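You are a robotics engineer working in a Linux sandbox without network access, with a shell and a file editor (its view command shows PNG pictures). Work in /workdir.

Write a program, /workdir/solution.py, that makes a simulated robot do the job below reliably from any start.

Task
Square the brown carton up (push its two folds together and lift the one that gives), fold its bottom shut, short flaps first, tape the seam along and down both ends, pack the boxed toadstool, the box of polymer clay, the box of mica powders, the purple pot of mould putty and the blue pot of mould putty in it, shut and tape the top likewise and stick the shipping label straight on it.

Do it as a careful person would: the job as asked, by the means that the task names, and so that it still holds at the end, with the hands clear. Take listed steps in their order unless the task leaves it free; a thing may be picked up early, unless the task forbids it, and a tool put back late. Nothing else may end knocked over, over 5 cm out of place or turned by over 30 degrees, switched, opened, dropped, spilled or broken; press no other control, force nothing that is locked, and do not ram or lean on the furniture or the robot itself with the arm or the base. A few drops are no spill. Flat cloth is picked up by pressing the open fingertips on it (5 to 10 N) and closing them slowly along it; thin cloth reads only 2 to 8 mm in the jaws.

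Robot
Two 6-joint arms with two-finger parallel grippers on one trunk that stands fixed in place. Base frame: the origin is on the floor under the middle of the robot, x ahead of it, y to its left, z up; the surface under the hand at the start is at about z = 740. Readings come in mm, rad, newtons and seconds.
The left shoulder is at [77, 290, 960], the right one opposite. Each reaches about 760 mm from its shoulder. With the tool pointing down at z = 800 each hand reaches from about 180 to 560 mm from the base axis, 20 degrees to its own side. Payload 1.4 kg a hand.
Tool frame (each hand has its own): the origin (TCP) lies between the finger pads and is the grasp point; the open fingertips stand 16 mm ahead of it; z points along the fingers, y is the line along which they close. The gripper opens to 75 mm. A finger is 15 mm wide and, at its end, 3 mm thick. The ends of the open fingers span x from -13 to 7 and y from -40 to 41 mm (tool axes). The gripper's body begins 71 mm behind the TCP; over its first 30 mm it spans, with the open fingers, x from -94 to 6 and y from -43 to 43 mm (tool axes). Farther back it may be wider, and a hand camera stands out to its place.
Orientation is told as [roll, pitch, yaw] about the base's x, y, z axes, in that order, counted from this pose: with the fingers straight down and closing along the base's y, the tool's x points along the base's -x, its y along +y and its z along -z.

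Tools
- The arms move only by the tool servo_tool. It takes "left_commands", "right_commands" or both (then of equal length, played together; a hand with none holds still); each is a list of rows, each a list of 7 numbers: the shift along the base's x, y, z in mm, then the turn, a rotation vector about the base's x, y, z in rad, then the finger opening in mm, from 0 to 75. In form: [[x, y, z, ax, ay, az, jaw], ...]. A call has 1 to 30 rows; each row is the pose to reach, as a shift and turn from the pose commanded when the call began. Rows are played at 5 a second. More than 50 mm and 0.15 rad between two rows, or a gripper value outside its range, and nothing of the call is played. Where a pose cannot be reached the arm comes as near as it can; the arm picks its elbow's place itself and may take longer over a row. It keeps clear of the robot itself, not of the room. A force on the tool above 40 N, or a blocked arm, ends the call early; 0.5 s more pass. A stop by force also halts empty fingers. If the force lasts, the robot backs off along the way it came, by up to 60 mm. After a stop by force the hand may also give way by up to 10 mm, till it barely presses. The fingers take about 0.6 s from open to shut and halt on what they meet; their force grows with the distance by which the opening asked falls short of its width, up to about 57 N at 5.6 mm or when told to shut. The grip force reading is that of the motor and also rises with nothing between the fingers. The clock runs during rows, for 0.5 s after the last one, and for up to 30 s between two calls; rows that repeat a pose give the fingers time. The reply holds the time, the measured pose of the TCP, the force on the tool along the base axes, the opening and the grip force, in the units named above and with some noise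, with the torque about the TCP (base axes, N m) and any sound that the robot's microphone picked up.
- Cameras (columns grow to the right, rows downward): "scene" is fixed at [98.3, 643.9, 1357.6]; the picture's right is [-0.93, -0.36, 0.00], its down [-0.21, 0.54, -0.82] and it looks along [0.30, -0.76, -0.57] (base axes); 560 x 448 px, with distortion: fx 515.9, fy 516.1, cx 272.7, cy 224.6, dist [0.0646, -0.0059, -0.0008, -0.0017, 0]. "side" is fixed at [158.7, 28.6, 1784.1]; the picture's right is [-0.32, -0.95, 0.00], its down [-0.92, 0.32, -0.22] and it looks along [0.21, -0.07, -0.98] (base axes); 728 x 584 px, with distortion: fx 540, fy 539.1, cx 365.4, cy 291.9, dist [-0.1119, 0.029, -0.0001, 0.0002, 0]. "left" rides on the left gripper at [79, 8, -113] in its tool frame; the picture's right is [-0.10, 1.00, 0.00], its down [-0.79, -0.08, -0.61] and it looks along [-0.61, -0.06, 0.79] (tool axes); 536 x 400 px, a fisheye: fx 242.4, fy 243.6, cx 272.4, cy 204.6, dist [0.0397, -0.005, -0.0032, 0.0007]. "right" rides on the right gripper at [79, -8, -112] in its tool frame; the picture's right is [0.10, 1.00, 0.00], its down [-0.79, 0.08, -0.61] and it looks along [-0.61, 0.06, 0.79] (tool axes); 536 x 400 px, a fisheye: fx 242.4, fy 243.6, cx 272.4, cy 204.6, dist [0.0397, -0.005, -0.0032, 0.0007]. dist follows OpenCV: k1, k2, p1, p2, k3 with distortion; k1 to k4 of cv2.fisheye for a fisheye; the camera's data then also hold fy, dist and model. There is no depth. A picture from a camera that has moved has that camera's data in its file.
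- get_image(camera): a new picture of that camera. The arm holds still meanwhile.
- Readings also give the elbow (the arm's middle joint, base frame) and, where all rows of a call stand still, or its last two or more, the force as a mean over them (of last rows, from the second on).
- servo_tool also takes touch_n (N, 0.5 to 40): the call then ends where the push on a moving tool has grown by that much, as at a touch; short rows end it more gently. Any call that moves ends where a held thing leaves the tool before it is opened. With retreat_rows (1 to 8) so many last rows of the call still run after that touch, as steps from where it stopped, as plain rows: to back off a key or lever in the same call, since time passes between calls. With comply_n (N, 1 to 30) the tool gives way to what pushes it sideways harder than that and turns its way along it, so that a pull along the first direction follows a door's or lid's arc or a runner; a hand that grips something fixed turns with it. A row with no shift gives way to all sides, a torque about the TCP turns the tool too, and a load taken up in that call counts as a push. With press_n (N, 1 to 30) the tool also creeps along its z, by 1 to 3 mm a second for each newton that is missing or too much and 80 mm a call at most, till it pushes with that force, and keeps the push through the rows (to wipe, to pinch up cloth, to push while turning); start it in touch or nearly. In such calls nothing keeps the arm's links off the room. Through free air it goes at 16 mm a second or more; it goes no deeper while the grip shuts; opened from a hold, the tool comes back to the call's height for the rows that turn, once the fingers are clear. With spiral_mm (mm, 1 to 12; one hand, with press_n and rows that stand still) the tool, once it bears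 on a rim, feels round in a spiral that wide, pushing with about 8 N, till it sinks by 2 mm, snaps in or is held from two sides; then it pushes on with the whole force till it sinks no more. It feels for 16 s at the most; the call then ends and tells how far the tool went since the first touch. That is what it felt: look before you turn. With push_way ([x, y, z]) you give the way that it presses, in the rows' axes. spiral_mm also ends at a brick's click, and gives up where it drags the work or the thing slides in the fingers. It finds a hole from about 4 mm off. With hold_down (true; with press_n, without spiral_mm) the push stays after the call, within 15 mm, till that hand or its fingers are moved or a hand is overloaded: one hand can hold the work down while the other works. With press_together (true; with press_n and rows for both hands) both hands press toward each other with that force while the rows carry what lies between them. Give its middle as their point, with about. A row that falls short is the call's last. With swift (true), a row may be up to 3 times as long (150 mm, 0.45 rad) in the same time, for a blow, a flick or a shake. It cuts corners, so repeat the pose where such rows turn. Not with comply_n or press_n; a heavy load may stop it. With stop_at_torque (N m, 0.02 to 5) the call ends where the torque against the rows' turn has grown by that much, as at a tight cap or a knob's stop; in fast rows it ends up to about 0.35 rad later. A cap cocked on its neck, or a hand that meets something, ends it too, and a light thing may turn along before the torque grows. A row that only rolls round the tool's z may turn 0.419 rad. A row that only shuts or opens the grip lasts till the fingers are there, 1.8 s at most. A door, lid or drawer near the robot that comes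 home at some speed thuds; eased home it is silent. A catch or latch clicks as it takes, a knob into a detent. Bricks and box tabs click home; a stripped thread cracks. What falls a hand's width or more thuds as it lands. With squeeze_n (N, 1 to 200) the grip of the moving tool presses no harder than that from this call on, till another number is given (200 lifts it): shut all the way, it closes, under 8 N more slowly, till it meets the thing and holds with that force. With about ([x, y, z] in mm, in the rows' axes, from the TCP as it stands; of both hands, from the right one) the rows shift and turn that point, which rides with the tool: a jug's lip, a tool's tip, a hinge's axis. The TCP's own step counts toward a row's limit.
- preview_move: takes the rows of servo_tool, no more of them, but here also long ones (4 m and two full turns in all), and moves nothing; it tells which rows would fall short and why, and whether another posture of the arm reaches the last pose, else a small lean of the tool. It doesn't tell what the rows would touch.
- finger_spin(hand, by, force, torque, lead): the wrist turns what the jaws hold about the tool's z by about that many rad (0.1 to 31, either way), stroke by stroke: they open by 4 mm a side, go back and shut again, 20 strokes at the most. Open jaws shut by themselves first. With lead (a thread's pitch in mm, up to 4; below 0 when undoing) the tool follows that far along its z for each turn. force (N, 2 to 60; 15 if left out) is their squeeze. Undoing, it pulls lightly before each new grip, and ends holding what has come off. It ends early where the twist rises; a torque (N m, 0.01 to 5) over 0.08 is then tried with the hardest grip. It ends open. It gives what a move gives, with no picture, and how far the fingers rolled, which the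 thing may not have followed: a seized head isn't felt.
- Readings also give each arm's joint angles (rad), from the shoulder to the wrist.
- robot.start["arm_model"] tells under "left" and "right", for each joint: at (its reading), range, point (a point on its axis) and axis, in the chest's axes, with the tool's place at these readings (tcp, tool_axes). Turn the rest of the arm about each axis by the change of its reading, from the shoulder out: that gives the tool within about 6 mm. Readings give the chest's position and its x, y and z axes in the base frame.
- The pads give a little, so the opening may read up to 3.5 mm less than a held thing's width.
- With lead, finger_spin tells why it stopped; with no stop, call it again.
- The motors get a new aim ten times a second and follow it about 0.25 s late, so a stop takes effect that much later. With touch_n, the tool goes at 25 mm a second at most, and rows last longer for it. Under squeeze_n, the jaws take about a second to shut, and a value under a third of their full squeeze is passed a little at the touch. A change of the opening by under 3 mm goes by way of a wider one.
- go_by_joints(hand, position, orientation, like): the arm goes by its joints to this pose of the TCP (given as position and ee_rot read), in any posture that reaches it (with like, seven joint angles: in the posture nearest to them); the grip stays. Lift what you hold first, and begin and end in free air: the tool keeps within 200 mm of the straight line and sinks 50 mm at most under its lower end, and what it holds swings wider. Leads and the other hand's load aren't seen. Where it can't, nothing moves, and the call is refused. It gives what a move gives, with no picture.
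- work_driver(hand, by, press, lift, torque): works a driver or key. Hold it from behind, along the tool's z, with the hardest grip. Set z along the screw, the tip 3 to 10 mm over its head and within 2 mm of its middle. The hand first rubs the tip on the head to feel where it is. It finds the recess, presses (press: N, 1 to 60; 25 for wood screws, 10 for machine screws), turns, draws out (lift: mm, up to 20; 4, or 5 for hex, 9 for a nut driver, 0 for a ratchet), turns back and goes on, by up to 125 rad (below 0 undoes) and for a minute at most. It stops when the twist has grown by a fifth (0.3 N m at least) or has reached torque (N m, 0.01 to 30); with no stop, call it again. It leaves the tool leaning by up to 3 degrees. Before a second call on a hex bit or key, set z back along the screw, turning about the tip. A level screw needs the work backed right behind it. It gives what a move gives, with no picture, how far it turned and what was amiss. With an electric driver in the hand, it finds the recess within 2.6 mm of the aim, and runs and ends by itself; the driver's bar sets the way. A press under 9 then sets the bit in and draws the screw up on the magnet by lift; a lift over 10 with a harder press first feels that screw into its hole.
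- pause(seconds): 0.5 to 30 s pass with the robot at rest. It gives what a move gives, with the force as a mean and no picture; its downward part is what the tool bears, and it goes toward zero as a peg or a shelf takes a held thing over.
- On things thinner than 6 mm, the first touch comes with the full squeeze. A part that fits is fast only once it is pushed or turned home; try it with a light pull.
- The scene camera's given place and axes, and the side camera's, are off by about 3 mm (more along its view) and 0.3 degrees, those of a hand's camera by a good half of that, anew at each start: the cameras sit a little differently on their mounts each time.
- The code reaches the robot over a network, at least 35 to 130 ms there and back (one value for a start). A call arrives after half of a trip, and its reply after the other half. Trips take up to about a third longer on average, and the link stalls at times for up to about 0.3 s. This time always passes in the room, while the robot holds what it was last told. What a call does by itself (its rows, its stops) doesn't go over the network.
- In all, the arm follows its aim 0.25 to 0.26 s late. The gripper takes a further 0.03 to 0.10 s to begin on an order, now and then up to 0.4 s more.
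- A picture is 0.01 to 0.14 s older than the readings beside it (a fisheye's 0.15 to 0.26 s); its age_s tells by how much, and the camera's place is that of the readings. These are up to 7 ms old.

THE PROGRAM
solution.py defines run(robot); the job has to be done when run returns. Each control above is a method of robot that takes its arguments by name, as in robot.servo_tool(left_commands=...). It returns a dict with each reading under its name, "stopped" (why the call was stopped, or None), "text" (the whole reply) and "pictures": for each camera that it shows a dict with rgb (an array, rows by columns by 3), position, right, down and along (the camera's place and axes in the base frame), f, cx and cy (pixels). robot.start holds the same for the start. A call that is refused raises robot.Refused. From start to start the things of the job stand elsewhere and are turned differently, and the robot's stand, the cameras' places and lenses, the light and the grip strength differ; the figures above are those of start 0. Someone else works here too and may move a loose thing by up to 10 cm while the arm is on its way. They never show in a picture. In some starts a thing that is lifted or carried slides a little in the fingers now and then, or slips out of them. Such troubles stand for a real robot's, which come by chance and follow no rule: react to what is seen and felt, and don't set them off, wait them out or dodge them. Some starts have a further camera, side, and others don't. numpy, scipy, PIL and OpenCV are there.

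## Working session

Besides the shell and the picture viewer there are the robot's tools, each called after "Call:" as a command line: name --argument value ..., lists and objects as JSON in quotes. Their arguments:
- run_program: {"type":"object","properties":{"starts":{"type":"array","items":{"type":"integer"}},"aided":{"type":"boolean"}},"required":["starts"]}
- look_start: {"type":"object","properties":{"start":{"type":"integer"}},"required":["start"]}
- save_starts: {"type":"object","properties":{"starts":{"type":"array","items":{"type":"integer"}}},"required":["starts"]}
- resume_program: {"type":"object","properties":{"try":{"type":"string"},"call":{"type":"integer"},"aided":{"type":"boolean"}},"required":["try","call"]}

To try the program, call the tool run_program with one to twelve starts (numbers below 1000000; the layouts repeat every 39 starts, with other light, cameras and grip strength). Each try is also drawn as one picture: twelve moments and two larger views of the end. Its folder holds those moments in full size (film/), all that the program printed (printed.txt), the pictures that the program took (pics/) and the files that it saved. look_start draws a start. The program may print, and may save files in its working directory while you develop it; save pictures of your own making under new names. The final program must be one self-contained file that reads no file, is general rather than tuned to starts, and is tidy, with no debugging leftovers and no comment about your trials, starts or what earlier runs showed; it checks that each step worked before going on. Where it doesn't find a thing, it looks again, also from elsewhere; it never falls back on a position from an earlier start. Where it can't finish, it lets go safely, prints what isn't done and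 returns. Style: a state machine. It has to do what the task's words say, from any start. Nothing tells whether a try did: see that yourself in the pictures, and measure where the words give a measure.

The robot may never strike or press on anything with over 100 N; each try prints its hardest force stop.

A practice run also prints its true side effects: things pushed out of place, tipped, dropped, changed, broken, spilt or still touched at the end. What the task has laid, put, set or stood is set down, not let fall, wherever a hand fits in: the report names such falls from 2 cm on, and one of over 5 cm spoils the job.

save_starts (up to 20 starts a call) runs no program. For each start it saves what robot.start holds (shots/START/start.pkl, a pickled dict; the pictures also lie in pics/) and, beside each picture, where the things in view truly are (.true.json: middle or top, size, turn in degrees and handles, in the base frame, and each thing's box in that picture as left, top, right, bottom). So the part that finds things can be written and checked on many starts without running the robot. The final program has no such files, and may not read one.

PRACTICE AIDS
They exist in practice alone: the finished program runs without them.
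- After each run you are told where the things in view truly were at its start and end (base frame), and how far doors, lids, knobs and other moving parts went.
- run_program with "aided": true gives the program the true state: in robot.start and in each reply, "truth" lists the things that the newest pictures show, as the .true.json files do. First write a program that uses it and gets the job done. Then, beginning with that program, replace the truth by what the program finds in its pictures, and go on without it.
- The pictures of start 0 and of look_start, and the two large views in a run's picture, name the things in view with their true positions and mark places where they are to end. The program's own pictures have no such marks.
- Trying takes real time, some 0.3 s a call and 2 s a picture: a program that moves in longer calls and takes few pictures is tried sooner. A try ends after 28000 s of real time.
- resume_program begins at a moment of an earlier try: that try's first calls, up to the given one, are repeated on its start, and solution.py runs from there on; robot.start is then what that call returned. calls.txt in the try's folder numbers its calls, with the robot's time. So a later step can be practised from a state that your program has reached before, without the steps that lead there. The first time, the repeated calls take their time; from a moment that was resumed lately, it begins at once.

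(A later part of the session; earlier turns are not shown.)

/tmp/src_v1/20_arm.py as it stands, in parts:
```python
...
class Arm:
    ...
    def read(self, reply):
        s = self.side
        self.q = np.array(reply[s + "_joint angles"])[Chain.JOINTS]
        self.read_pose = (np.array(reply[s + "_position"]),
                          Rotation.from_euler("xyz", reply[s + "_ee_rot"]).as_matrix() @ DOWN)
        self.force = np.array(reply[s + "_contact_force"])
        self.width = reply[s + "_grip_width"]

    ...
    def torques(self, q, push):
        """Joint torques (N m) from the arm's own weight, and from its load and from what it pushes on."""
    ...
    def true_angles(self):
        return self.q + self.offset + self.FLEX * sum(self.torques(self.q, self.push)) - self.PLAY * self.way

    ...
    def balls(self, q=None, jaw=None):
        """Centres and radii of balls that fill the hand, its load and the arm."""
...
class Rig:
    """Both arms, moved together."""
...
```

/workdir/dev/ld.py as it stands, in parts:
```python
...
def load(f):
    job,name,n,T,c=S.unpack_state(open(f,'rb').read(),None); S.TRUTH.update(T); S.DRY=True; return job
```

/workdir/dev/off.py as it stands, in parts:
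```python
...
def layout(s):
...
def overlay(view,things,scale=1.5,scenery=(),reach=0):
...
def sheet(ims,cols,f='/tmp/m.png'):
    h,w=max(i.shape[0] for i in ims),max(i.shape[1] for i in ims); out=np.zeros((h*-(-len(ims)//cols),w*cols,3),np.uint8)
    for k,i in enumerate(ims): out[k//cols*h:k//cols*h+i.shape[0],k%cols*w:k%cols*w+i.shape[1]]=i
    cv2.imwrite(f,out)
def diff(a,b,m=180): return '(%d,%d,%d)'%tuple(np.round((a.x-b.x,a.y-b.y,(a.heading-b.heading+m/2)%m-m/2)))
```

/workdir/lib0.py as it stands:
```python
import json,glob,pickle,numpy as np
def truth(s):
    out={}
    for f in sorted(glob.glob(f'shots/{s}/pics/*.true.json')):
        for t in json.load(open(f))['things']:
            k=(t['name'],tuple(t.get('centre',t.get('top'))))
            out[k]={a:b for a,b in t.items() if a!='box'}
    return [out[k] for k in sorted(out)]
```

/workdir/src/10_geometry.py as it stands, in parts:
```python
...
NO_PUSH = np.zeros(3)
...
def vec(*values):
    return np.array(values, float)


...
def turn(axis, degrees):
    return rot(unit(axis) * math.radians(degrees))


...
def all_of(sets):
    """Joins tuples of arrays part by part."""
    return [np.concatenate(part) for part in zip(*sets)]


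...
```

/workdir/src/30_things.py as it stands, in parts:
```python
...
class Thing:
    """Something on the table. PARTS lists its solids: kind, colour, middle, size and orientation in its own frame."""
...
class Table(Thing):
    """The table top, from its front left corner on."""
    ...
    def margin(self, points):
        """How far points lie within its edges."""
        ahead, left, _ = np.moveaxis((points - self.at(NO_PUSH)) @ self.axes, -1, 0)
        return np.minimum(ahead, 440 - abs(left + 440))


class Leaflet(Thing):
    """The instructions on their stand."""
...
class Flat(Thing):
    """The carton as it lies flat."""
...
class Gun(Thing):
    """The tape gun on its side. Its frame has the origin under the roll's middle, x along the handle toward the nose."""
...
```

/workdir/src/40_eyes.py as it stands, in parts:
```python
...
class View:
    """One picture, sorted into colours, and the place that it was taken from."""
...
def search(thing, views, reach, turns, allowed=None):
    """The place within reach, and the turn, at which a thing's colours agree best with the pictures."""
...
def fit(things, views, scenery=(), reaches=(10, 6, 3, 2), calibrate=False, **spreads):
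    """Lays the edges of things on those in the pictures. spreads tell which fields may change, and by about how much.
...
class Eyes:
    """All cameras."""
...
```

Call:
run_program --starts '[0,1,2,7,13,15]' --aided true

```text
start 0: the program ran to its end; ended at 113 s after 81 calls; force stops 0; side effects: none; picture: runs/057_start0/film.png
truly, at the start (base frame, mm): brown carton middle [304.0, -113.0, 742.0], turned -85.0 degrees; boxed toadstool middle [444.0, 34.0, 761.0], turned -29.0 degrees; brown carton inside top [260.0, -116.0, 818.0], turned -85.0 degrees; box of polymer clay middle [561.0, 48.0, 757.0], turned -9.0 degrees; box of mica powders middle [473.0, 170.0, 756.0], turned 106.0 degrees; pot of mould putty middle [385.0, 164.0, 761.0], turned 79.0 degrees; pot of mould putty middle [298.0, 50.0, 761.0], turned 152.0 degrees; shipping label middle [606.0, -346.0, 815.0], turned -109.0 degrees; brown carton back wall middle [316.0, -262.0, 751.0], turned to 178.0 degrees (shut 90.0, open 0.0); brown carton back top flap middle [405.0, -255.0, 751.0], turned to 0.0 degrees (shut 90.0, open 0.0); brown carton front top flap middle [393.0, -106.0, 742.0], turned to 0.0 degrees (shut 90.0, open 0.0); brown carton left wall middle [302.0, -83.0, 748.0], turned to 2.0 degrees (shut 90.0, open 0.0); brown carton back bottom flap middle [228.0, -269.0, 751.0], turned to 0.0 degrees (shut 90.0, open 0.0); brown carton left top flap middle [386.0, -76.0, 748.0], turned to 0.0 degrees (shut 90.0, open 0.0); brown carton front bottom flap middle [216.0, -120.0, 742.0], turned to 0.0 degrees (shut 90.0, open 0.0); brown carton left bottom flap middle [217.0, -90.0, 748.0], turned to 0.0 degrees (shut 90.0, open 0.0)
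truly, at the end (base frame, mm): brown carton middle [304.0, -113.0, 742.0], turned -85.0 degrees; boxed toadstool middle [444.0, 34.0, 761.0], turned -29.0 degrees; brown carton inside top [260.0, -116.0, 818.0], turned -85.0 degrees; box of polymer clay middle [561.0, 48.0, 757.0], turned -9.0 degrees; box of mica powders middle [473.0, 170.0, 756.0], turned 106.0 degrees; pot of mould putty middle [385.0, 164.0, 761.0], turned 79.0 degrees; pot of mould putty middle [298.0, 50.0, 761.0], turned 152.0 degrees; shipping label middle [606.0, -346.0, 815.0], turned -109.0 degrees; brown carton back wall middle [316.0, -262.0, 751.0], turned to 178.0 degrees (shut 90.0, open 0.0); brown carton back bottom flap middle [228.0, -269.0, 751.0], turned to 0.0 degrees (shut 90.0, open 0.0); brown carton back top flap middle [405.0, -255.0, 751.0], turned to 0.0 degrees (shut 90.0, open 0.0); brown carton left wall middle [302.0, -83.0, 748.0], turned to 2.0 degrees (shut 90.0, open 0.0); brown carton front bottom flap middle [216.0, -120.0, 742.0], turned to 0.0 degrees (shut 90.0, open 0.0); brown carton front top flap middle [393.0, -106.0, 742.0], turned to 0.0 degrees (shut 90.0, open 0.0); brown carton left bottom flap middle [217.0, -90.0, 748.0], turned to 0.0 degrees (shut 90.0, open 0.0); brown carton left top flap middle [386.0, -76.0, 748.0], turned to 0.0 degrees (shut 90.0, open 0.0)
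truly, parts that move: brown carton back wall turns from 90 (shut) to 0 (open) degrees: 178 at the start, 178 to 178 on the way, 178 at the end; brown carton back top flap turns from 90 (shut) to 0 (open) degrees: 0 at the start, 0 to 0 on the way, 0 at the end; brown carton front top flap turns from 90 (shut) to 0 (open) degrees: 0 at the start, 0 to 0 on the way, 0 at the end; brown carton left wall turns from 90 (shut) to 0 (open) degrees: 2 at the start, 2 to 2 on the way, 2 at the end; brown carton back bottom flap turns from 90 (shut) to 0 (open) degrees: 0 at the start, 0 to 0 on the way, 0 at the end; brown carton left top flap turns from 90 (shut) to 0 (open) degrees: 0 at the start, 0 to 0 on the way, 0 at the end; brown carton front bottom flap turns from 90 (shut) to 0 (open) degrees: 0 at the start, 0 to 0 on the way, 0 at the end; brown carton left bottom flap turns from 90 (shut) to 0 (open) degrees: 0 at the start, 0 to 0 on the way, 0 at the end
151 [ 0.1 -0.5  0.9  0.1  0.7 -1.7] [1.4 0.9 2.6 1.3 2.2 1.7]
205 [-1.3 -1.2  1.6  0.5  0.8 -1.7] [1.3 0.5 2.7 1.3 2.2 1.7]
right hand out of reach, approached as far as the arm can: row 8 (row 8: the arm would meet the robo
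right hand out of reach, approached as far as the arm can: row 1 (row 1: the arm would meet the robo
right hand out of reach, approached as far as the arm can: row 1 (row 1: the arm would meet the robo
right hand out of reach, approached as far as the arm can: row 1 (row 1: the arm would meet the robo
right hand out of reach, approached as far as the arm can: row 6 (row 6: the arm would meet the robo
right hand out of reach, approached as far as the arm can: row 10 (row 10: joint 6 at its end (1 is 
right hand out of reach, approached as far as the arm can: row 1 (row 1: joint 6 at its end (1 is at

start 1: the program ran to its end; ended at 105 s after 79 calls; force stops 0; side effects: none; picture: runs/057_start1/film.png
truly, at the start (base frame, mm): brown carton middle [505.0, 35.0, 742.0], turned -90.0 degrees; boxed toadstool middle [611.0, 346.0, 761.0], turned 155.0 degrees; brown carton inside top [460.0, 35.0, 818.0], turned -90.0 degrees; box of polymer clay middle [553.0, 222.0, 757.0], turned -32.0 degrees; box of mica powders middle [638.0, 186.0, 756.0], turned -100.0 degrees; pot of mould putty middle [460.0, 227.0, 761.0], turned 107.0 degrees; pot of mould putty middle [417.0, 336.0, 761.0], turned 16.0 degrees; shipping label middle [675.0, -285.0, 815.0], turned -90.0 degrees; brown carton left bottom flap middle [420.0, 65.0, 748.0], turned to 0.0 degrees (shut 90.0, open 0.0); red tape gun middle [469.0, -378.0, 769.0], turned 6.0 degrees; brown carton front bottom flap middle [416.0, 35.0, 742.0], turned to 0.0 degrees (shut 90.0, open 0.0); brown carton left wall middle [505.0, 65.0, 748.0], turned to 2.0 degrees (shut 90.0, open 0.0); brown carton left top flap middle [590.0, 65.0, 748.0], turned to 0.0 degrees (shut 90.0, open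 0.0); brown carton right bottom flap middle [420.0, -145.0, 744.0], turned to -0.0 degrees (shut 90.0, open 0.0); brown carton front top flap middle [594.0, 35.0, 742.0], turned to 0.0 degrees (shut 90.0, open 0.0); brown carton back bottom flap middle [416.0, -115.0, 751.0], turned to 0.0 degrees (shut 90.0, open 0.0)
truly, at the end (base frame, mm): brown carton middle [505.0, 35.0, 742.0], turned -90.0 degrees; boxed toadstool middle [611.0, 346.0, 761.0], turned 155.0 degrees; brown carton inside top [460.0, 35.0, 818.0], turned -90.0 degrees; box of polymer clay middle [553.0, 222.0, 757.0], turned -32.0 degrees; box of mica powders middle [638.0, 186.0, 756.0], turned -100.0 degrees; pot of mould putty middle [460.0, 227.0, 761.0], turned 107.0 degrees; pot of mould putty middle [417.0, 336.0, 761.0], turned 16.0 degrees; shipping label middle [675.0, -285.0, 815.0], turned -90.0 degrees; red tape gun middle [469.0, -378.0, 769.0], turned 6.0 degrees; brown carton right bottom flap middle [420.0, -145.0, 744.0], turned to -0.0 degrees (shut 90.0, open 0.0); brown carton back bottom flap middle [416.0, -115.0, 751.0], turned to 0.0 degrees (shut 90.0, open 0.0); brown carton back wall middle [505.0, -115.0, 751.0], turned to 178.0 degrees (shut 90.0, open 0.0); brown carton left bottom flap middle [420.0, 65.0, 748.0], turned to 0.0 degrees (shut 90.0, open 0.0); brown carton front bottom flap middle [416.0, 35.0, 742.0], turned to 0.0 degrees (shut 90.0, open 0.0); brown carton left wall middle [505.0, 65.0, 748.0], turned to 2.0 degrees (shut 90.0, open 0.0); brown carton back top flap middle [594.0, -115.0, 751.0], turned to 0.0 degrees (shut 90.0, open 0.0)
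truly, parts that move: brown carton left bottom flap turns from 90 (shut) to 0 (open) degrees: 0 at the start, 0 to 0 on the way, 0 at the end; brown carton front bottom flap turns from 90 (shut) to 0 (open) degrees: 0 at the start, 0 to 0 on the way, 0 at the end; brown carton left wall turns from 90 (shut) to 0 (open) degrees: 2 at the start, 2 to 2 on the way, 2 at the end; brown carton left top flap turns from 90 (shut) to 0 (open) degrees: 0 at the start, 0 to 0 on the way, 0 at the end; brown carton right bottom flap turns from 90 (shut) to 0 (open) degrees: -0 at the start, -0 to -0 on the way, -0 at the end; brown carton front top flap turns from 90 (shut) to 0 (open) degrees: 0 at the start, 0 to 0 on the way, 0 at the end; brown carton back bottom flap turns from 90 (shut) to 0 (open) degrees: 0 at the start, 0 to 0 on the way, 0 at the end; brown carton back wall turns from 90 (shut) to 0 (open) degrees: 178 at the start, 178 to 178 on the way, 178 at the end
165 [-0.3 -0.2  0.8 -0.1  0.7 -1.7] [1.3 0.9 2.6 1.3 2.5 1.7]
178 [-0.5 -0.3  0.9 -0.   0.7 -1.7] [1.2 0.9 2.6 1.3 2.5 1.7]

start 2: the program ran to its end; ended at 116 s after 84 calls; force stops 0; side effects: none; picture: runs/057_start2/film.png
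truly, at the start (base frame, mm): brown carton middle [453.0, -98.0, 742.0], turned -82.0 degrees; boxed toadstool middle [638.0, -21.0, 761.0], turned -34.0 degrees; brown carton inside top [409.0, -104.0, 818.0], turned -82.0 degrees; box of polymer clay middle [551.0, 150.0, 757.0], turned -157.0 degrees; box of mica powders middle [658.0, 172.0, 756.0], turned -167.0 degrees; pot of mould putty middle [450.0, 161.0, 761.0], turned 159.0 degrees; pot of mould putty middle [406.0, 258.0, 761.0], turned -162.0 degrees; shipping label middle [788.0, -309.0, 815.0], turned -59.0 degrees; brown carton front bottom flap middle [365.0, -111.0, 742.0], turned to 0.0 degrees (shut 90.0, open 0.0); brown carton back bottom flap middle [386.0, -259.0, 751.0], turned to 0.0 degrees (shut 90.0, open 0.0); brown carton left bottom flap middle [364.0, -80.0, 748.0], turned to 0.0 degrees (shut 90.0, open 0.0); brown carton back wall middle [474.0, -246.0, 751.0], turned to 178.0 degrees (shut 90.0, open 0.0); brown carton left wall middle [448.0, -68.0, 748.0], turned to 2.0 degrees (shut 90.0, open 0.0); brown carton front top flap middle [541.0, -85.0, 742.0], turned to 0.0 degrees (shut 90.0, open 0.0); brown carton left top flap middle [532.0, -56.0, 748.0], turned to 0.0 degrees (shut 90.0, open 0.0); brown carton back top flap middle [562.0, -234.0, 751.0], turned to 0.0 degrees (shut 90.0, open 0.0)
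truly, at the end (base frame, mm): brown carton middle [453.0, -98.0, 742.0], turned -82.0 degrees; boxed toadstool middle [638.0, -21.0, 761.0], turned -34.0 degrees; brown carton inside top [409.0, -104.0, 818.0], turned -82.0 degrees; box of polymer clay middle [551.0, 150.0, 757.0], turned -157.0 degrees; box of mica powders middle [658.0, 172.0, 756.0], turned -167.0 degrees; pot of mould putty middle [450.0, 161.0, 761.0], turned 159.0 degrees; pot of mould putty middle [406.0, 258.0, 761.0], turned -162.0 degrees; shipping label middle [788.0, -309.0, 815.0], turned -59.0 degrees; brown carton back bottom flap middle [386.0, -259.0, 751.0], turned to 0.0 degrees (shut 90.0, open 0.0); brown carton back wall middle [474.0, -246.0, 751.0], turned to 178.0 degrees (shut 90.0, open 0.0); red tape gun middle [458.0, -485.0, 769.0], turned -1.0 degrees; brown carton front bottom flap middle [365.0, -111.0, 742.0], turned to 0.0 degrees (shut 90.0, open 0.0); brown carton left bottom flap middle [364.0, -80.0, 748.0], turned to 0.0 degrees (shut 90.0, open 0.0); brown carton back top flap middle [562.0, -234.0, 751.0], turned to 0.0 degrees (shut 90.0, open 0.0); brown carton left wall middle [448.0, -68.0, 748.0], turned to 2.0 degrees (shut 90.0, open 0.0); brown carton front top flap middle [541.0, -85.0, 742.0], turned to 0.0 degrees (shut 90.0, open 0.0)
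truly, parts that move: brown carton front bottom flap turns from 90 (shut) to 0 (open) degrees: 0 at the start, 0 to 0 on the way, 0 at the end; brown carton back bottom flap turns from 90 (shut) to 0 (open) degrees: 0 at the start, 0 to 0 on the way, 0 at the end; brown carton left bottom flap turns from 90 (shut) to 0 (open) degrees: 0 at the start, 0 to 0 on the way, 0 at the end; brown carton back wall turns from 90 (shut) to 0 (open) degrees: 178 at the start, 178 to 178 on the way, 178 at the end; brown carton left wall turns from 90 (shut) to 0 (open) degrees: 2 at the start, 2 to 2 on the way, 2 at the end; brown carton front top flap turns from 90 (shut) to 0 (open) degrees: 0 at the start, 0 to 0 on the way, 0 at the end; brown carton left top flap turns from 90 (shut) to 0 (open) degrees: 0 at the start, 0 to 0 on the way, 0 at the end; brown carton back top flap turns from 90 (shut) to 0 (open) degrees: 0 at the start, 0 to 0 on the way, 0 at the end
136 [ 0.  -0.3  0.7 -0.2  0.7 -1.7] [1.3 1.  2.6 1.2 2.4 1.7]
204 [-0.9 -0.6  1.1  0.   0.7 -1.7] [1.1 0.9 2.7 1.3 2.5 1.7]

start 7: the program ran to its end; ended at 128 s after 85 calls; force stops 0; side effects: none; picture: runs/057_start7/film.png
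truly, at the start (base frame, mm): brown carton middle [355.0, -15.0, 742.0], turned -90.0 degrees; boxed toadstool middle [523.0, 25.0, 761.0], turned 72.0 degrees; brown carton inside top [310.0, -15.0, 818.0], turned -90.0 degrees; box of polymer clay middle [367.0, 269.0, 757.0], turned 67.0 degrees; box of mica powders middle [407.0, 156.0, 756.0], turned 55.0 degrees; pot of mould putty middle [260.0, 268.0, 761.0], turned 158.0 degrees; pot of mould putty middle [458.0, 263.0, 761.0], turned 165.0 degrees; shipping label middle [525.0, -335.0, 815.0], turned -90.0 degrees; brown carton back wall middle [355.0, -165.0, 751.0], turned to 178.0 degrees (shut 90.0, open 0.0); brown carton back bottom flap middle [266.0, -165.0, 751.0], turned to 0.0 degrees (shut 90.0, open 0.0); brown carton back top flap middle [444.0, -165.0, 751.0], turned to 0.0 degrees (shut 90.0, open 0.0); brown carton front bottom flap middle [266.0, -15.0, 742.0], turned to 0.0 degrees (shut 90.0, open 0.0); brown carton left wall middle [355.0, 15.0, 748.0], turned to 2.0 degrees (shut 90.0, open 0.0); brown carton left bottom flap middle [270.0, 15.0, 748.0], turned to 0.0 degrees (shut 90.0, open 0.0); brown carton front top flap middle [444.0, -15.0, 742.0], turned to 0.0 degrees (shut 90.0, open 0.0); brown carton left top flap middle [440.0, 15.0, 748.0], turned to 0.0 degrees (shut 90.0, open 0.0)
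truly, at the end (base frame, mm): brown carton middle [355.0, -15.0, 742.0], turned -90.0 degrees; boxed toadstool middle [523.0, 25.0, 761.0], turned 72.0 degrees; brown carton inside top [310.0, -15.0, 818.0], turned -90.0 degrees; box of polymer clay middle [367.0, 269.0, 757.0], turned 67.0 degrees; box of mica powders middle [407.0, 156.0, 756.0], turned 55.0 degrees; pot of mould putty middle [260.0, 268.0, 761.0], turned 158.0 degrees; pot of mould putty middle [458.0, 263.0, 761.0], turned 165.0 degrees; shipping label middle [525.0, -335.0, 815.0], turned -90.0 degrees; red tape gun middle [319.0, -428.0, 769.0], turned 6.0 degrees; label feeder middle [551.0, -335.0, 777.0], turned -90.0 degrees; brown carton right wall middle [355.0, -195.0, 744.0], turned to 2.0 degrees (shut 90.0, open 0.0); brown carton right bottom flap middle [270.0, -195.0, 744.0], turned to -0.0 degrees (shut 90.0, open 0.0); brown carton back wall middle [355.0, -165.0, 751.0], turned to 178.0 degrees (shut 90.0, open 0.0); brown carton back bottom flap middle [266.0, -165.0, 751.0], turned to 0.0 degrees (shut 90.0, open 0.0); brown carton back top flap middle [444.0, -165.0, 751.0], turned to 0.0 degrees (shut 90.0, open 0.0); brown carton left wall middle [355.0, 15.0, 748.0], turned to 2.0 degrees (shut 90.0, open 0.0)
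truly, parts that move: brown carton back wall turns from 90 (shut) to 0 (open) degrees: 178 at the start, 178 to 178 on the way, 178 at the end; brown carton back bottom flap turns from 90 (shut) to 0 (open) degrees: 0 at the start, 0 to 0 on the way, 0 at the end; brown carton back top flap turns from 90 (shut) to 0 (open) degrees: 0 at the start, 0 to 0 on the way, 0 at the end; brown carton front bottom flap turns from 90 (shut) to 0 (open) degrees: 0 at the start, 0 to 0 on the way, 0 at the end; brown carton left wall turns from 90 (shut) to 0 (open) degrees: 2 at the start, 2 to 2 on the way, 2 at the end; brown carton left bottom flap turns from 90 (shut) to 0 (open) degrees: 0 at the start, 0 to 0 on the way, 0 at the end; brown carton front top flap turns from 90 (shut) to 0 (open) degrees: 0 at the start, 0 to 0 on the way, 0 at the end; brown carton left top flap turns from 90 (shut) to 0 (open) degrees: 0 at the start, 0 to 0 on the way, 0 at the end
183 [-0.2 -0.7  1.1  0.   0.7 -1.7] [1.4 0.8 2.7 1.3 2.3 1.7]
231 [-1.1 -1.1  1.4  0.3  0.7 -1.7] [1.5 0.6 2.7 1.3 2.3 1.7]
right hand out of reach, approached as far as the arm can: row 10 (row 10: the arm would meet the ro
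right hand out of reach, approached as far as the arm can: row 1 (row 1: the arm would meet the robo
right hand out of reach, approached as far as the arm can: row 3 (row 3: the arm would meet the robo
right hand out of reach, approached as far as the arm can: row 6 (row 6: the arm would meet the robo

start 13: the program ran to its end; ended at 116 s after 83 calls; force stops 0; side effects: none; picture: runs/057_start13/film.png
truly, at the start (base frame, mm): boxed toadstool middle [523.0, 158.0, 761.0], turned 6.0 degrees; brown carton inside top [478.0, 1.0, 818.0], turned -104.0 degrees; box of polymer clay middle [652.0, 173.0, 757.0], turned 32.0 degrees; box of mica powders middle [511.0, 277.0, 756.0], turned -39.0 degrees; pot of mould putty middle [412.0, 246.0, 761.0], turned -110.0 degrees; pot of mould putty middle [395.0, 355.0, 761.0], turned -168.0 degrees; shipping label middle [712.0, -186.0, 815.0], turned -120.0 degrees; brown carton left bottom flap middle [446.0, 40.0, 748.0], turned to 0.0 degrees (shut 90.0, open 0.0); brown carton front bottom flap middle [435.0, 12.0, 742.0], turned to 0.0 degrees (shut 90.0, open 0.0); red tape gun middle [464.0, -333.0, 769.0], turned 0.0 degrees; brown carton left wall middle [528.0, 20.0, 748.0], turned to 2.0 degrees (shut 90.0, open 0.0); brown carton right bottom flap middle [396.0, -164.0, 744.0], turned to -0.0 degrees (shut 90.0, open 0.0); brown carton back bottom flap middle [400.0, -134.0, 751.0], turned to 0.0 degrees (shut 90.0, open 0.0); brown carton right wall middle [479.0, -184.0, 744.0], turned to 2.0 degrees (shut 90.0, open 0.0); brown carton left top flap middle [611.0, 0.0, 748.0], turned to 0.0 degrees (shut 90.0, open 0.0); brown carton back wall middle [486.0, -155.0,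 751.0], turned to 178.0 degrees (shut 90.0, open 0.0)
truly, at the end (base frame, mm): boxed toadstool middle [523.0, 158.0, 761.0], turned 6.0 degrees; brown carton inside top [478.0, 1.0, 818.0], turned -104.0 degrees; box of polymer clay middle [652.0, 173.0, 757.0], turned 32.0 degrees; box of mica powders middle [511.0, 277.0, 756.0], turned -39.0 degrees; pot of mould putty middle [412.0, 246.0, 761.0], turned -110.0 degrees; pot of mould putty middle [395.0, 355.0, 761.0], turned -168.0 degrees; shipping label middle [712.0, -186.0, 815.0], turned -120.0 degrees; red tape gun middle [464.0, -333.0, 769.0], turned 0.0 degrees; brown carton right bottom flap middle [396.0, -164.0, 744.0], turned to -0.0 degrees (shut 90.0, open 0.0); brown carton back bottom flap middle [400.0, -134.0, 751.0], turned to 0.0 degrees (shut 90.0, open 0.0); brown carton right wall middle [479.0, -184.0, 744.0], turned to 2.0 degrees (shut 90.0, open 0.0); brown carton back wall middle [486.0, -155.0, 751.0], turned to 178.0 degrees (shut 90.0, open 0.0); brown carton right top flap middle [561.0, -204.0, 744.0], turned to -0.0 degrees (shut 90.0, open 0.0); brown carton back top flap middle [572.0, -176.0, 751.0], turned to 0.0 degrees (shut 90.0, open 0.0); brown carton left bottom flap middle [446.0, 40.0, 748.0], turned to 0.0 degrees (shut 90.0, open 0.0); brown carton front bottom flap middle [435.0, 12.0, 742.0], turned to 0.0 degrees (shut 90.0, open 0.0)
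truly, parts that move: brown carton left bottom flap turns from 90 (shut) to 0 (open) degrees: 0 at the start, 0 to 0 on the way, 0 at the end; brown carton front bottom flap turns from 90 (shut) to 0 (open) degrees: 0 at the start, 0 to 0 on the way, 0 at the end; brown carton left wall turns from 90 (shut) to 0 (open) degrees: 2 at the start, 2 to 2 on the way, 2 at the end; brown carton right bottom flap turns from 90 (shut) to 0 (open) degrees: -0 at the start, -0 to -0 on the way, -0 at the end; brown carton back bottom flap turns from 90 (shut) to 0 (open) degrees: 0 at the start, 0 to 0 on the way, 0 at the end; brown carton right wall turns from 90 (shut) to 0 (open) degrees: 2 at the start, 2 to 2 on the way, 2 at the end; brown carton left top flap turns from 90 (shut) to 0 (open) degrees: 0 at the start, 0 to 0 on the way, 0 at the end; brown carton back wall turns from 90 (shut) to 0 (open) degrees: 178 at the start, 178 to 178 on the way, 178 at the end
136 [-0.2 -0.1  0.7 -0.3  0.7 -1.7] [1.3 1.1 2.7 1.2 2.5 1.7]
197 [-0.7 -0.5  1.1  0.   0.7 -1.7] [1.2 0.8 2.7 1.3 2.5 1.7]

start 15: the program ran to its end; ended at 121 s after 80 calls; force stops 0; side effects: none; picture: runs/057_start15/film.png
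truly, at the start (base frame, mm): brown carton middle [475.0, -181.0, 742.0], turned -71.0 degrees; boxed toadstool middle [504.0, -7.0, 761.0], turned 82.0 degrees; brown carton inside top [432.0, -196.0, 818.0], turned -71.0 degrees; box of polymer clay middle [463.0, 128.0, 757.0], turned -101.0 degrees; box of mica powders middle [607.0, 71.0, 756.0], turned 46.0 degrees; pot of mould putty middle [398.0, -1.0, 761.0], turned 172.0 degrees; pot of mould putty middle [384.0, 81.0, 761.0], turned 177.0 degrees; shipping label middle [703.0, -505.0, 815.0], turned -114.0 degrees; brown carton left bottom flap middle [385.0, -180.0, 748.0], turned to 0.0 degrees (shut 90.0, open 0.0); brown carton front bottom flap middle [390.0, -210.0, 742.0], turned to 0.0 degrees (shut 90.0, open 0.0); brown carton left wall middle [465.0, -153.0, 748.0], turned to 2.0 degrees (shut 90.0, open 0.0); brown carton back bottom flap middle [439.0, -352.0, 751.0], turned to 0.0 degrees (shut 90.0, open 0.0); brown carton back wall middle [523.0, -323.0, 751.0], turned to 178.0 degrees (shut 90.0, open 0.0); brown carton left top flap middle [545.0, -126.0, 748.0], turned to 0.0 degrees (shut 90.0, open 0.0); brown carton front top flap middle [559.0, -153.0, 742.0], turned to 0.0 degrees (shut 90.0, open 0.0); brown carton back top flap middle [607.0, -295.0, 751.0], turned to 0.0 degrees (shut 90.0, open 0.0)
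truly, at the end (base frame, mm): brown carton middle [475.0, -181.0, 742.0], turned -71.0 degrees; boxed toadstool middle [504.0, -7.0, 761.0], turned 82.0 degrees; brown carton inside top [432.0, -196.0, 818.0], turned -71.0 degrees; box of polymer clay middle [463.0, 128.0, 757.0], turned -101.0 degrees; box of mica powders middle [607.0, 71.0, 756.0], turned 46.0 degrees; pot of mould putty middle [398.0, -1.0, 761.0], turned 172.0 degrees; pot of mould putty middle [384.0, 81.0, 761.0], turned 177.0 degrees; shipping label middle [703.0, -505.0, 815.0], turned -114.0 degrees; brown carton back bottom flap middle [439.0, -352.0, 751.0], turned to 0.0 degrees (shut 90.0, open 0.0); brown carton front bottom flap middle [390.0, -210.0, 742.0], turned to 0.0 degrees (shut 90.0, open 0.0); brown carton left bottom flap middle [385.0, -180.0, 748.0], turned to 0.0 degrees (shut 90.0, open 0.0); brown carton back wall middle [523.0, -323.0, 751.0], turned to 178.0 degrees (shut 90.0, open 0.0); red tape gun middle [464.0, -515.0, 769.0], turned 11.0 degrees; brown carton left wall middle [465.0, -153.0, 748.0], turned to 2.0 degrees (shut 90.0, open 0.0); brown carton back top flap middle [607.0, -295.0, 751.0], turned to 0.0 degrees (shut 90.0, open 0.0); brown carton front top flap middle [559.0, -153.0, 742.0], turned to 0.0 degrees (shut 90.0, open 0.0)
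truly, parts that move: brown carton left bottom flap turns from 90 (shut) to 0 (open) degrees: 0 at the start, 0 to 0 on the way, 0 at the end; brown carton front bottom flap turns from 90 (shut) to 0 (open) degrees: 0 at the start, 0 to 0 on the way, 0 at the end; brown carton left wall turns from 90 (shut) to 0 (open) degrees: 2 at the start, 2 to 2 on the way, 2 at the end; brown carton back bottom flap turns from 90 (shut) to 0 (open) degrees: 0 at the start, 0 to 0 on the way, 0 at the end; brown carton back wall turns from 90 (shut) to 0 (open) degrees: 178 at the start, 178 to 178 on the way, 178 at the end; brown carton left top flap turns from 90 (shut) to 0 (open) degrees: 0 at the start, 0 to 0 on the way, 0 at the end; brown carton front top flap turns from 90 (shut) to 0 (open) degrees: 0 at the start, 0 to 0 on the way, 0 at the end; brown carton back top flap turns from 90 (shut) to 0 (open) degrees: 0 at the start, 0 to 0 on the way, 0 at the end
91 [ 0.2 -0.   0.6 -0.2  0.7 -1.7] [1.4 1.1 2.4 1.3 2.4 1.7]
176 [-1.  -0.5  0.9  0.   0.7 -1.7] [0.7 0.9 2.7 1.3 2.4 1.7]
```

```bash
cd /workdir; cat >> dev/off.py <<'E'
def load_log(s,run='057'):
    class Rb: pass
    D=pickle.load(open(f'/workdir/runs/{run}_start{s}/log.pkl','rb')); r=Rb(); r.start=D['start']; rig=Rig(r); eyes=Eyes(rig); V=[]; L=layout(s)
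    for e in D['log']:
        for a in rig.arms: a.__dict__.update(e['arms'][a.side])
        c=eyes.cameras[e['cam']]
        v=View(c,e['pic']['rgb'],c.arm and c.arm.true_angles(),all_of(a.balls(a.true_angles()) for a in rig.arms)); v.tag=e['tag']; V.append(v)
        if c.arm: v.raw=c.arm.q,c.arm.way,sum(c.arm.torques(c.arm.q,NO_PUSH))
        for g in e['truth']:
            if g['name']=='red tape gun': p=vec(*g['centre'])+turn(Z,g['yaw'])@vec(37,9,0); L['gun']=Gun(p[0],p[1],g['yaw'])
            if g['name']=='leaflet' and g['centre'][1]>-400: L['leaf']=Leaflet(*g['centre'][:2],g['yaw']+90)
    return rig,eyes,V,L
def fd(a,b,m=180): return '(%.1f,%.1f,%.1f)'%(a.x-b.x,a.y-b.y,(a.heading-b.heading+m/2)%m-m/2)
E
cat > /tmp/t7.py <<'E'
exec(open('/workdir/dev/off.py').read())
for s in (0,1,2,7,13,15):
    rig,eyes,V,L=load_log(s); t0=time.time(); vs=V[:4]
    table=search(Table(250,280),vs,200,(0,))
    flat=search(Flat(420,-150,90),vs,280,range(-30,31,4),lambda p:table.margin(p)>60); f0=flat
    (table,flat),sup=fit([table,flat],V,reaches=(30,20,12,6,3,2),calibrate=True)
    print(s,'table',fd(table,Thing()),'flat',diff(f0,L['flat']),fd(flat,L['flat']),(100*sup[:,0]/(sup[:,1]+1e-9)).astype(int),'%.1f'%(time.time()-t0), diff(L['leaf'],table))
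    for n in ('left','right'): c=eyes.cameras[n]; print('   ',c.error[:3],c.error[3:6]*1e3,c.error[6:]*1e3,np.std([v.slip[6:] for v in V if v.camera is c],0)*1e3)
    if s==2: sheet([overlay(v,[table,flat],reach=3,scale=1.6)[:400] for v in V[5:24:3][:6]],2)
E
python3 /tmp/t7.py
```

```text
Traceback (most recent call last):
  File "/tmp/t7.py", line 7, in <module>
    print(s,'table',fd(table,Thing()),'flat',diff(f0,L['flat']),fd(flat,L['flat']),(100*sup[:,0]/(sup[:,1]+1e-9)).astype(int),'%.1f'%(time.time()-t0), diff(L['leaf'],table))
                                                                                                                                                            ~^^^^^^^^
KeyError: 'leaf'
```

View /tmp/m.png

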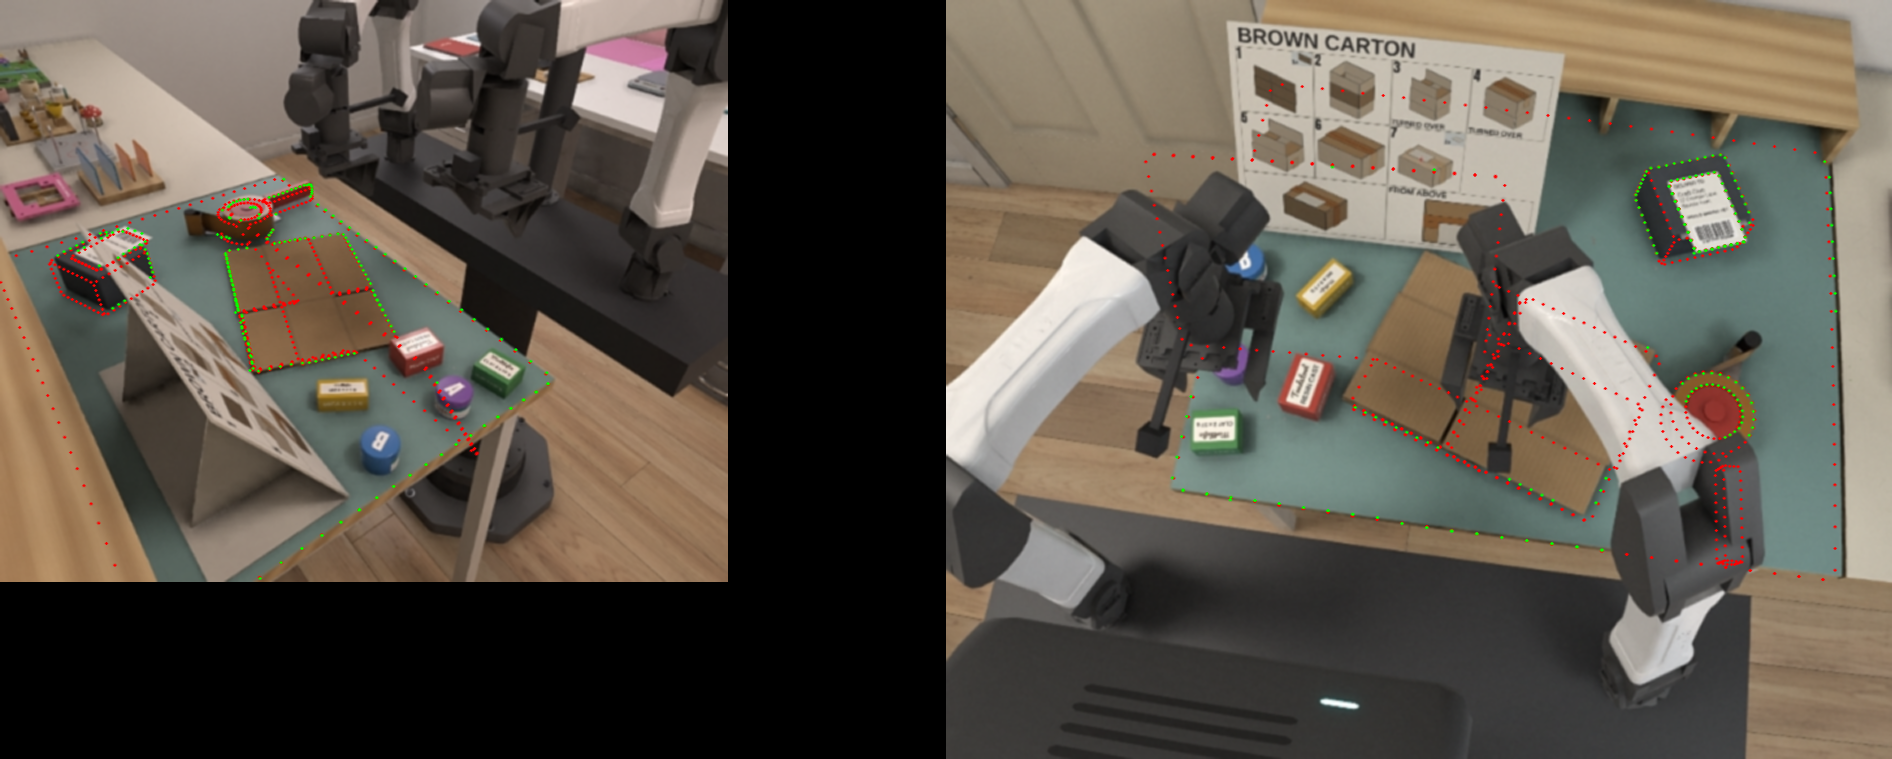

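```bash
cd /workdir; sed -i "s/diff(L\['leaf'\],table)/'leaf' in L and diff(L['leaf'],table)/" /tmp/t7.py; rm /tmp/m.png; python3 /tmp/t7.py
```

```text
0 table (205.2,241.8,0.1) flat (1,-2,-3) (-10.9,4.7,-0.1) [85 89 80 96 96 93 86 85 82 76 83 83 96 92 92 96 89 92 96 98 98 85 87 89] 1.6 False
    [ 0.3  2.5 -0.1] [-4.7  0.7  0.8] [  2.8  -7.5  18.2  18.5  31.6 -39.5] [0.4 0.4 0.5 0.7 1.2 0.6]
    [-0.   3.8  1.9] [-4.2  2.2  3. ] [ -1.2   6.8  -0.4  13.   -7.7 107.6] [0.3 0.4 0.7 0.9 0.9 0.3]
1 table (324.3,389.4,-0.4) flat (-9,2,-2) (6.1,-1.7,-0.3) [87 85 83 90 78 89 93 95 96 88 94 98 86 91 87 98 83 85 96 80 91 93 94 99] 1.6 False
    [-0.3  2.3 -4.6] [-1.1 -1.  -0.7] [ -0.4 -18.1   0.4 -38.6  -2.6   5.9] [0.4 0.3 0.5 0.7 0.5 0.4]
    [-0.6  0.9 -0.4] [0.1 1.3 1. ] [-20.4 -14.2  -0.3 -21.4 -34.1 -32.1] [0.4 0.5 0.6 0.8 1.  0.6]
2 table (322.5,285.9,-0.7) flat (-11,10,6) (2.1,-1.7,-0.2) [66 79 85 79 91 94 97 94 93 95 98 92 96 94 96 81 90 91 88 91 99 99 91 95] 1.4 False
    [ 0.6  2.2 -0.9] [-4.1  3.7  2.6] [ 13.7 -15.8  12.5 -56.2  12.3  -4.2] [0.3 0.3 0.4 0.5 0.6 0.4]
    [1.4 0.2 0. ] [2.3 1.9 1. ] [ -2.4 -18.3   6.  -15.1  15.5  38.3] [0.3 0.4 0.6 0.8 0.6 0.4]
7 table (175.5,327.2,-2.6) flat (-7,24,-2) (-9.6,-16.1,-2.5) [74 82 75 64 89 77 98 97 79 65 82 83 91 77 94 95 94 73 92 71 93 81 88 84] 2.0 (499,-257,3)
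    [ 0.6  2.6 -4.4] [-2.   1.9  1.4] [ 38.8 -12.5   8.8 -58.8 -41.8 -20.1] [0.7 0.5 0.6 0.9 0.9 0.4]
    [ 1.  -0.8  2.4] [-2.1  1.8  0.3] [-44.6   5.3   2.5  78.5  20.9 -35.8] [0.5 0.6 1.  1.5 1.6 0.6]
13 table (317.3,373.5,-0.9) flat (0,17,0) (-5.6,-7.4,-0.6) [80 81 70 90 91 95 96 93 91 93 92 94 88 99 91 73 83 90 90 85 86 88 88 96] 1.5 (523,-254,2)
    [ 1.6  3.4 -0.5] [-0.7  3.6  0.6] [ 19.7 -16.4   8.1 -29.1  17.3  93.5] [0.6 0.3 0.3 0.3 0.6 0.4]
    [0.2 1.5 1.8] [-0.9 -0.3 -0.2] [-25.5  -3.9  -1.5  27.7   0.1  18.3] [0.5 0.7 0.8 1.1 0.8 0.6]
15 table (305.3,191.8,-0.1) flat (1,2,-1) (-11.2,2.8,-0.2) [81 83 89 84 94 96 83 90 99 86 88 87 95 77 87 99 88 94 98 85 90 85 96 75] 2.0 False
    [1.2 1.7 0.6] [-3.   0.2 -0.1] [ -4.8  -5.9   2.9  39.1  -2.1 -37.9] [0.4 0.5 0.5 0.7 0.6 0.4]
    [ 0.8  0.  -0.5] [-0.2  0.  -0.4] [  1.7 -18.   15.   20.9  -6.7   2.4] [0.3 0.5 0.6 0.6 0.4 0.4]
```

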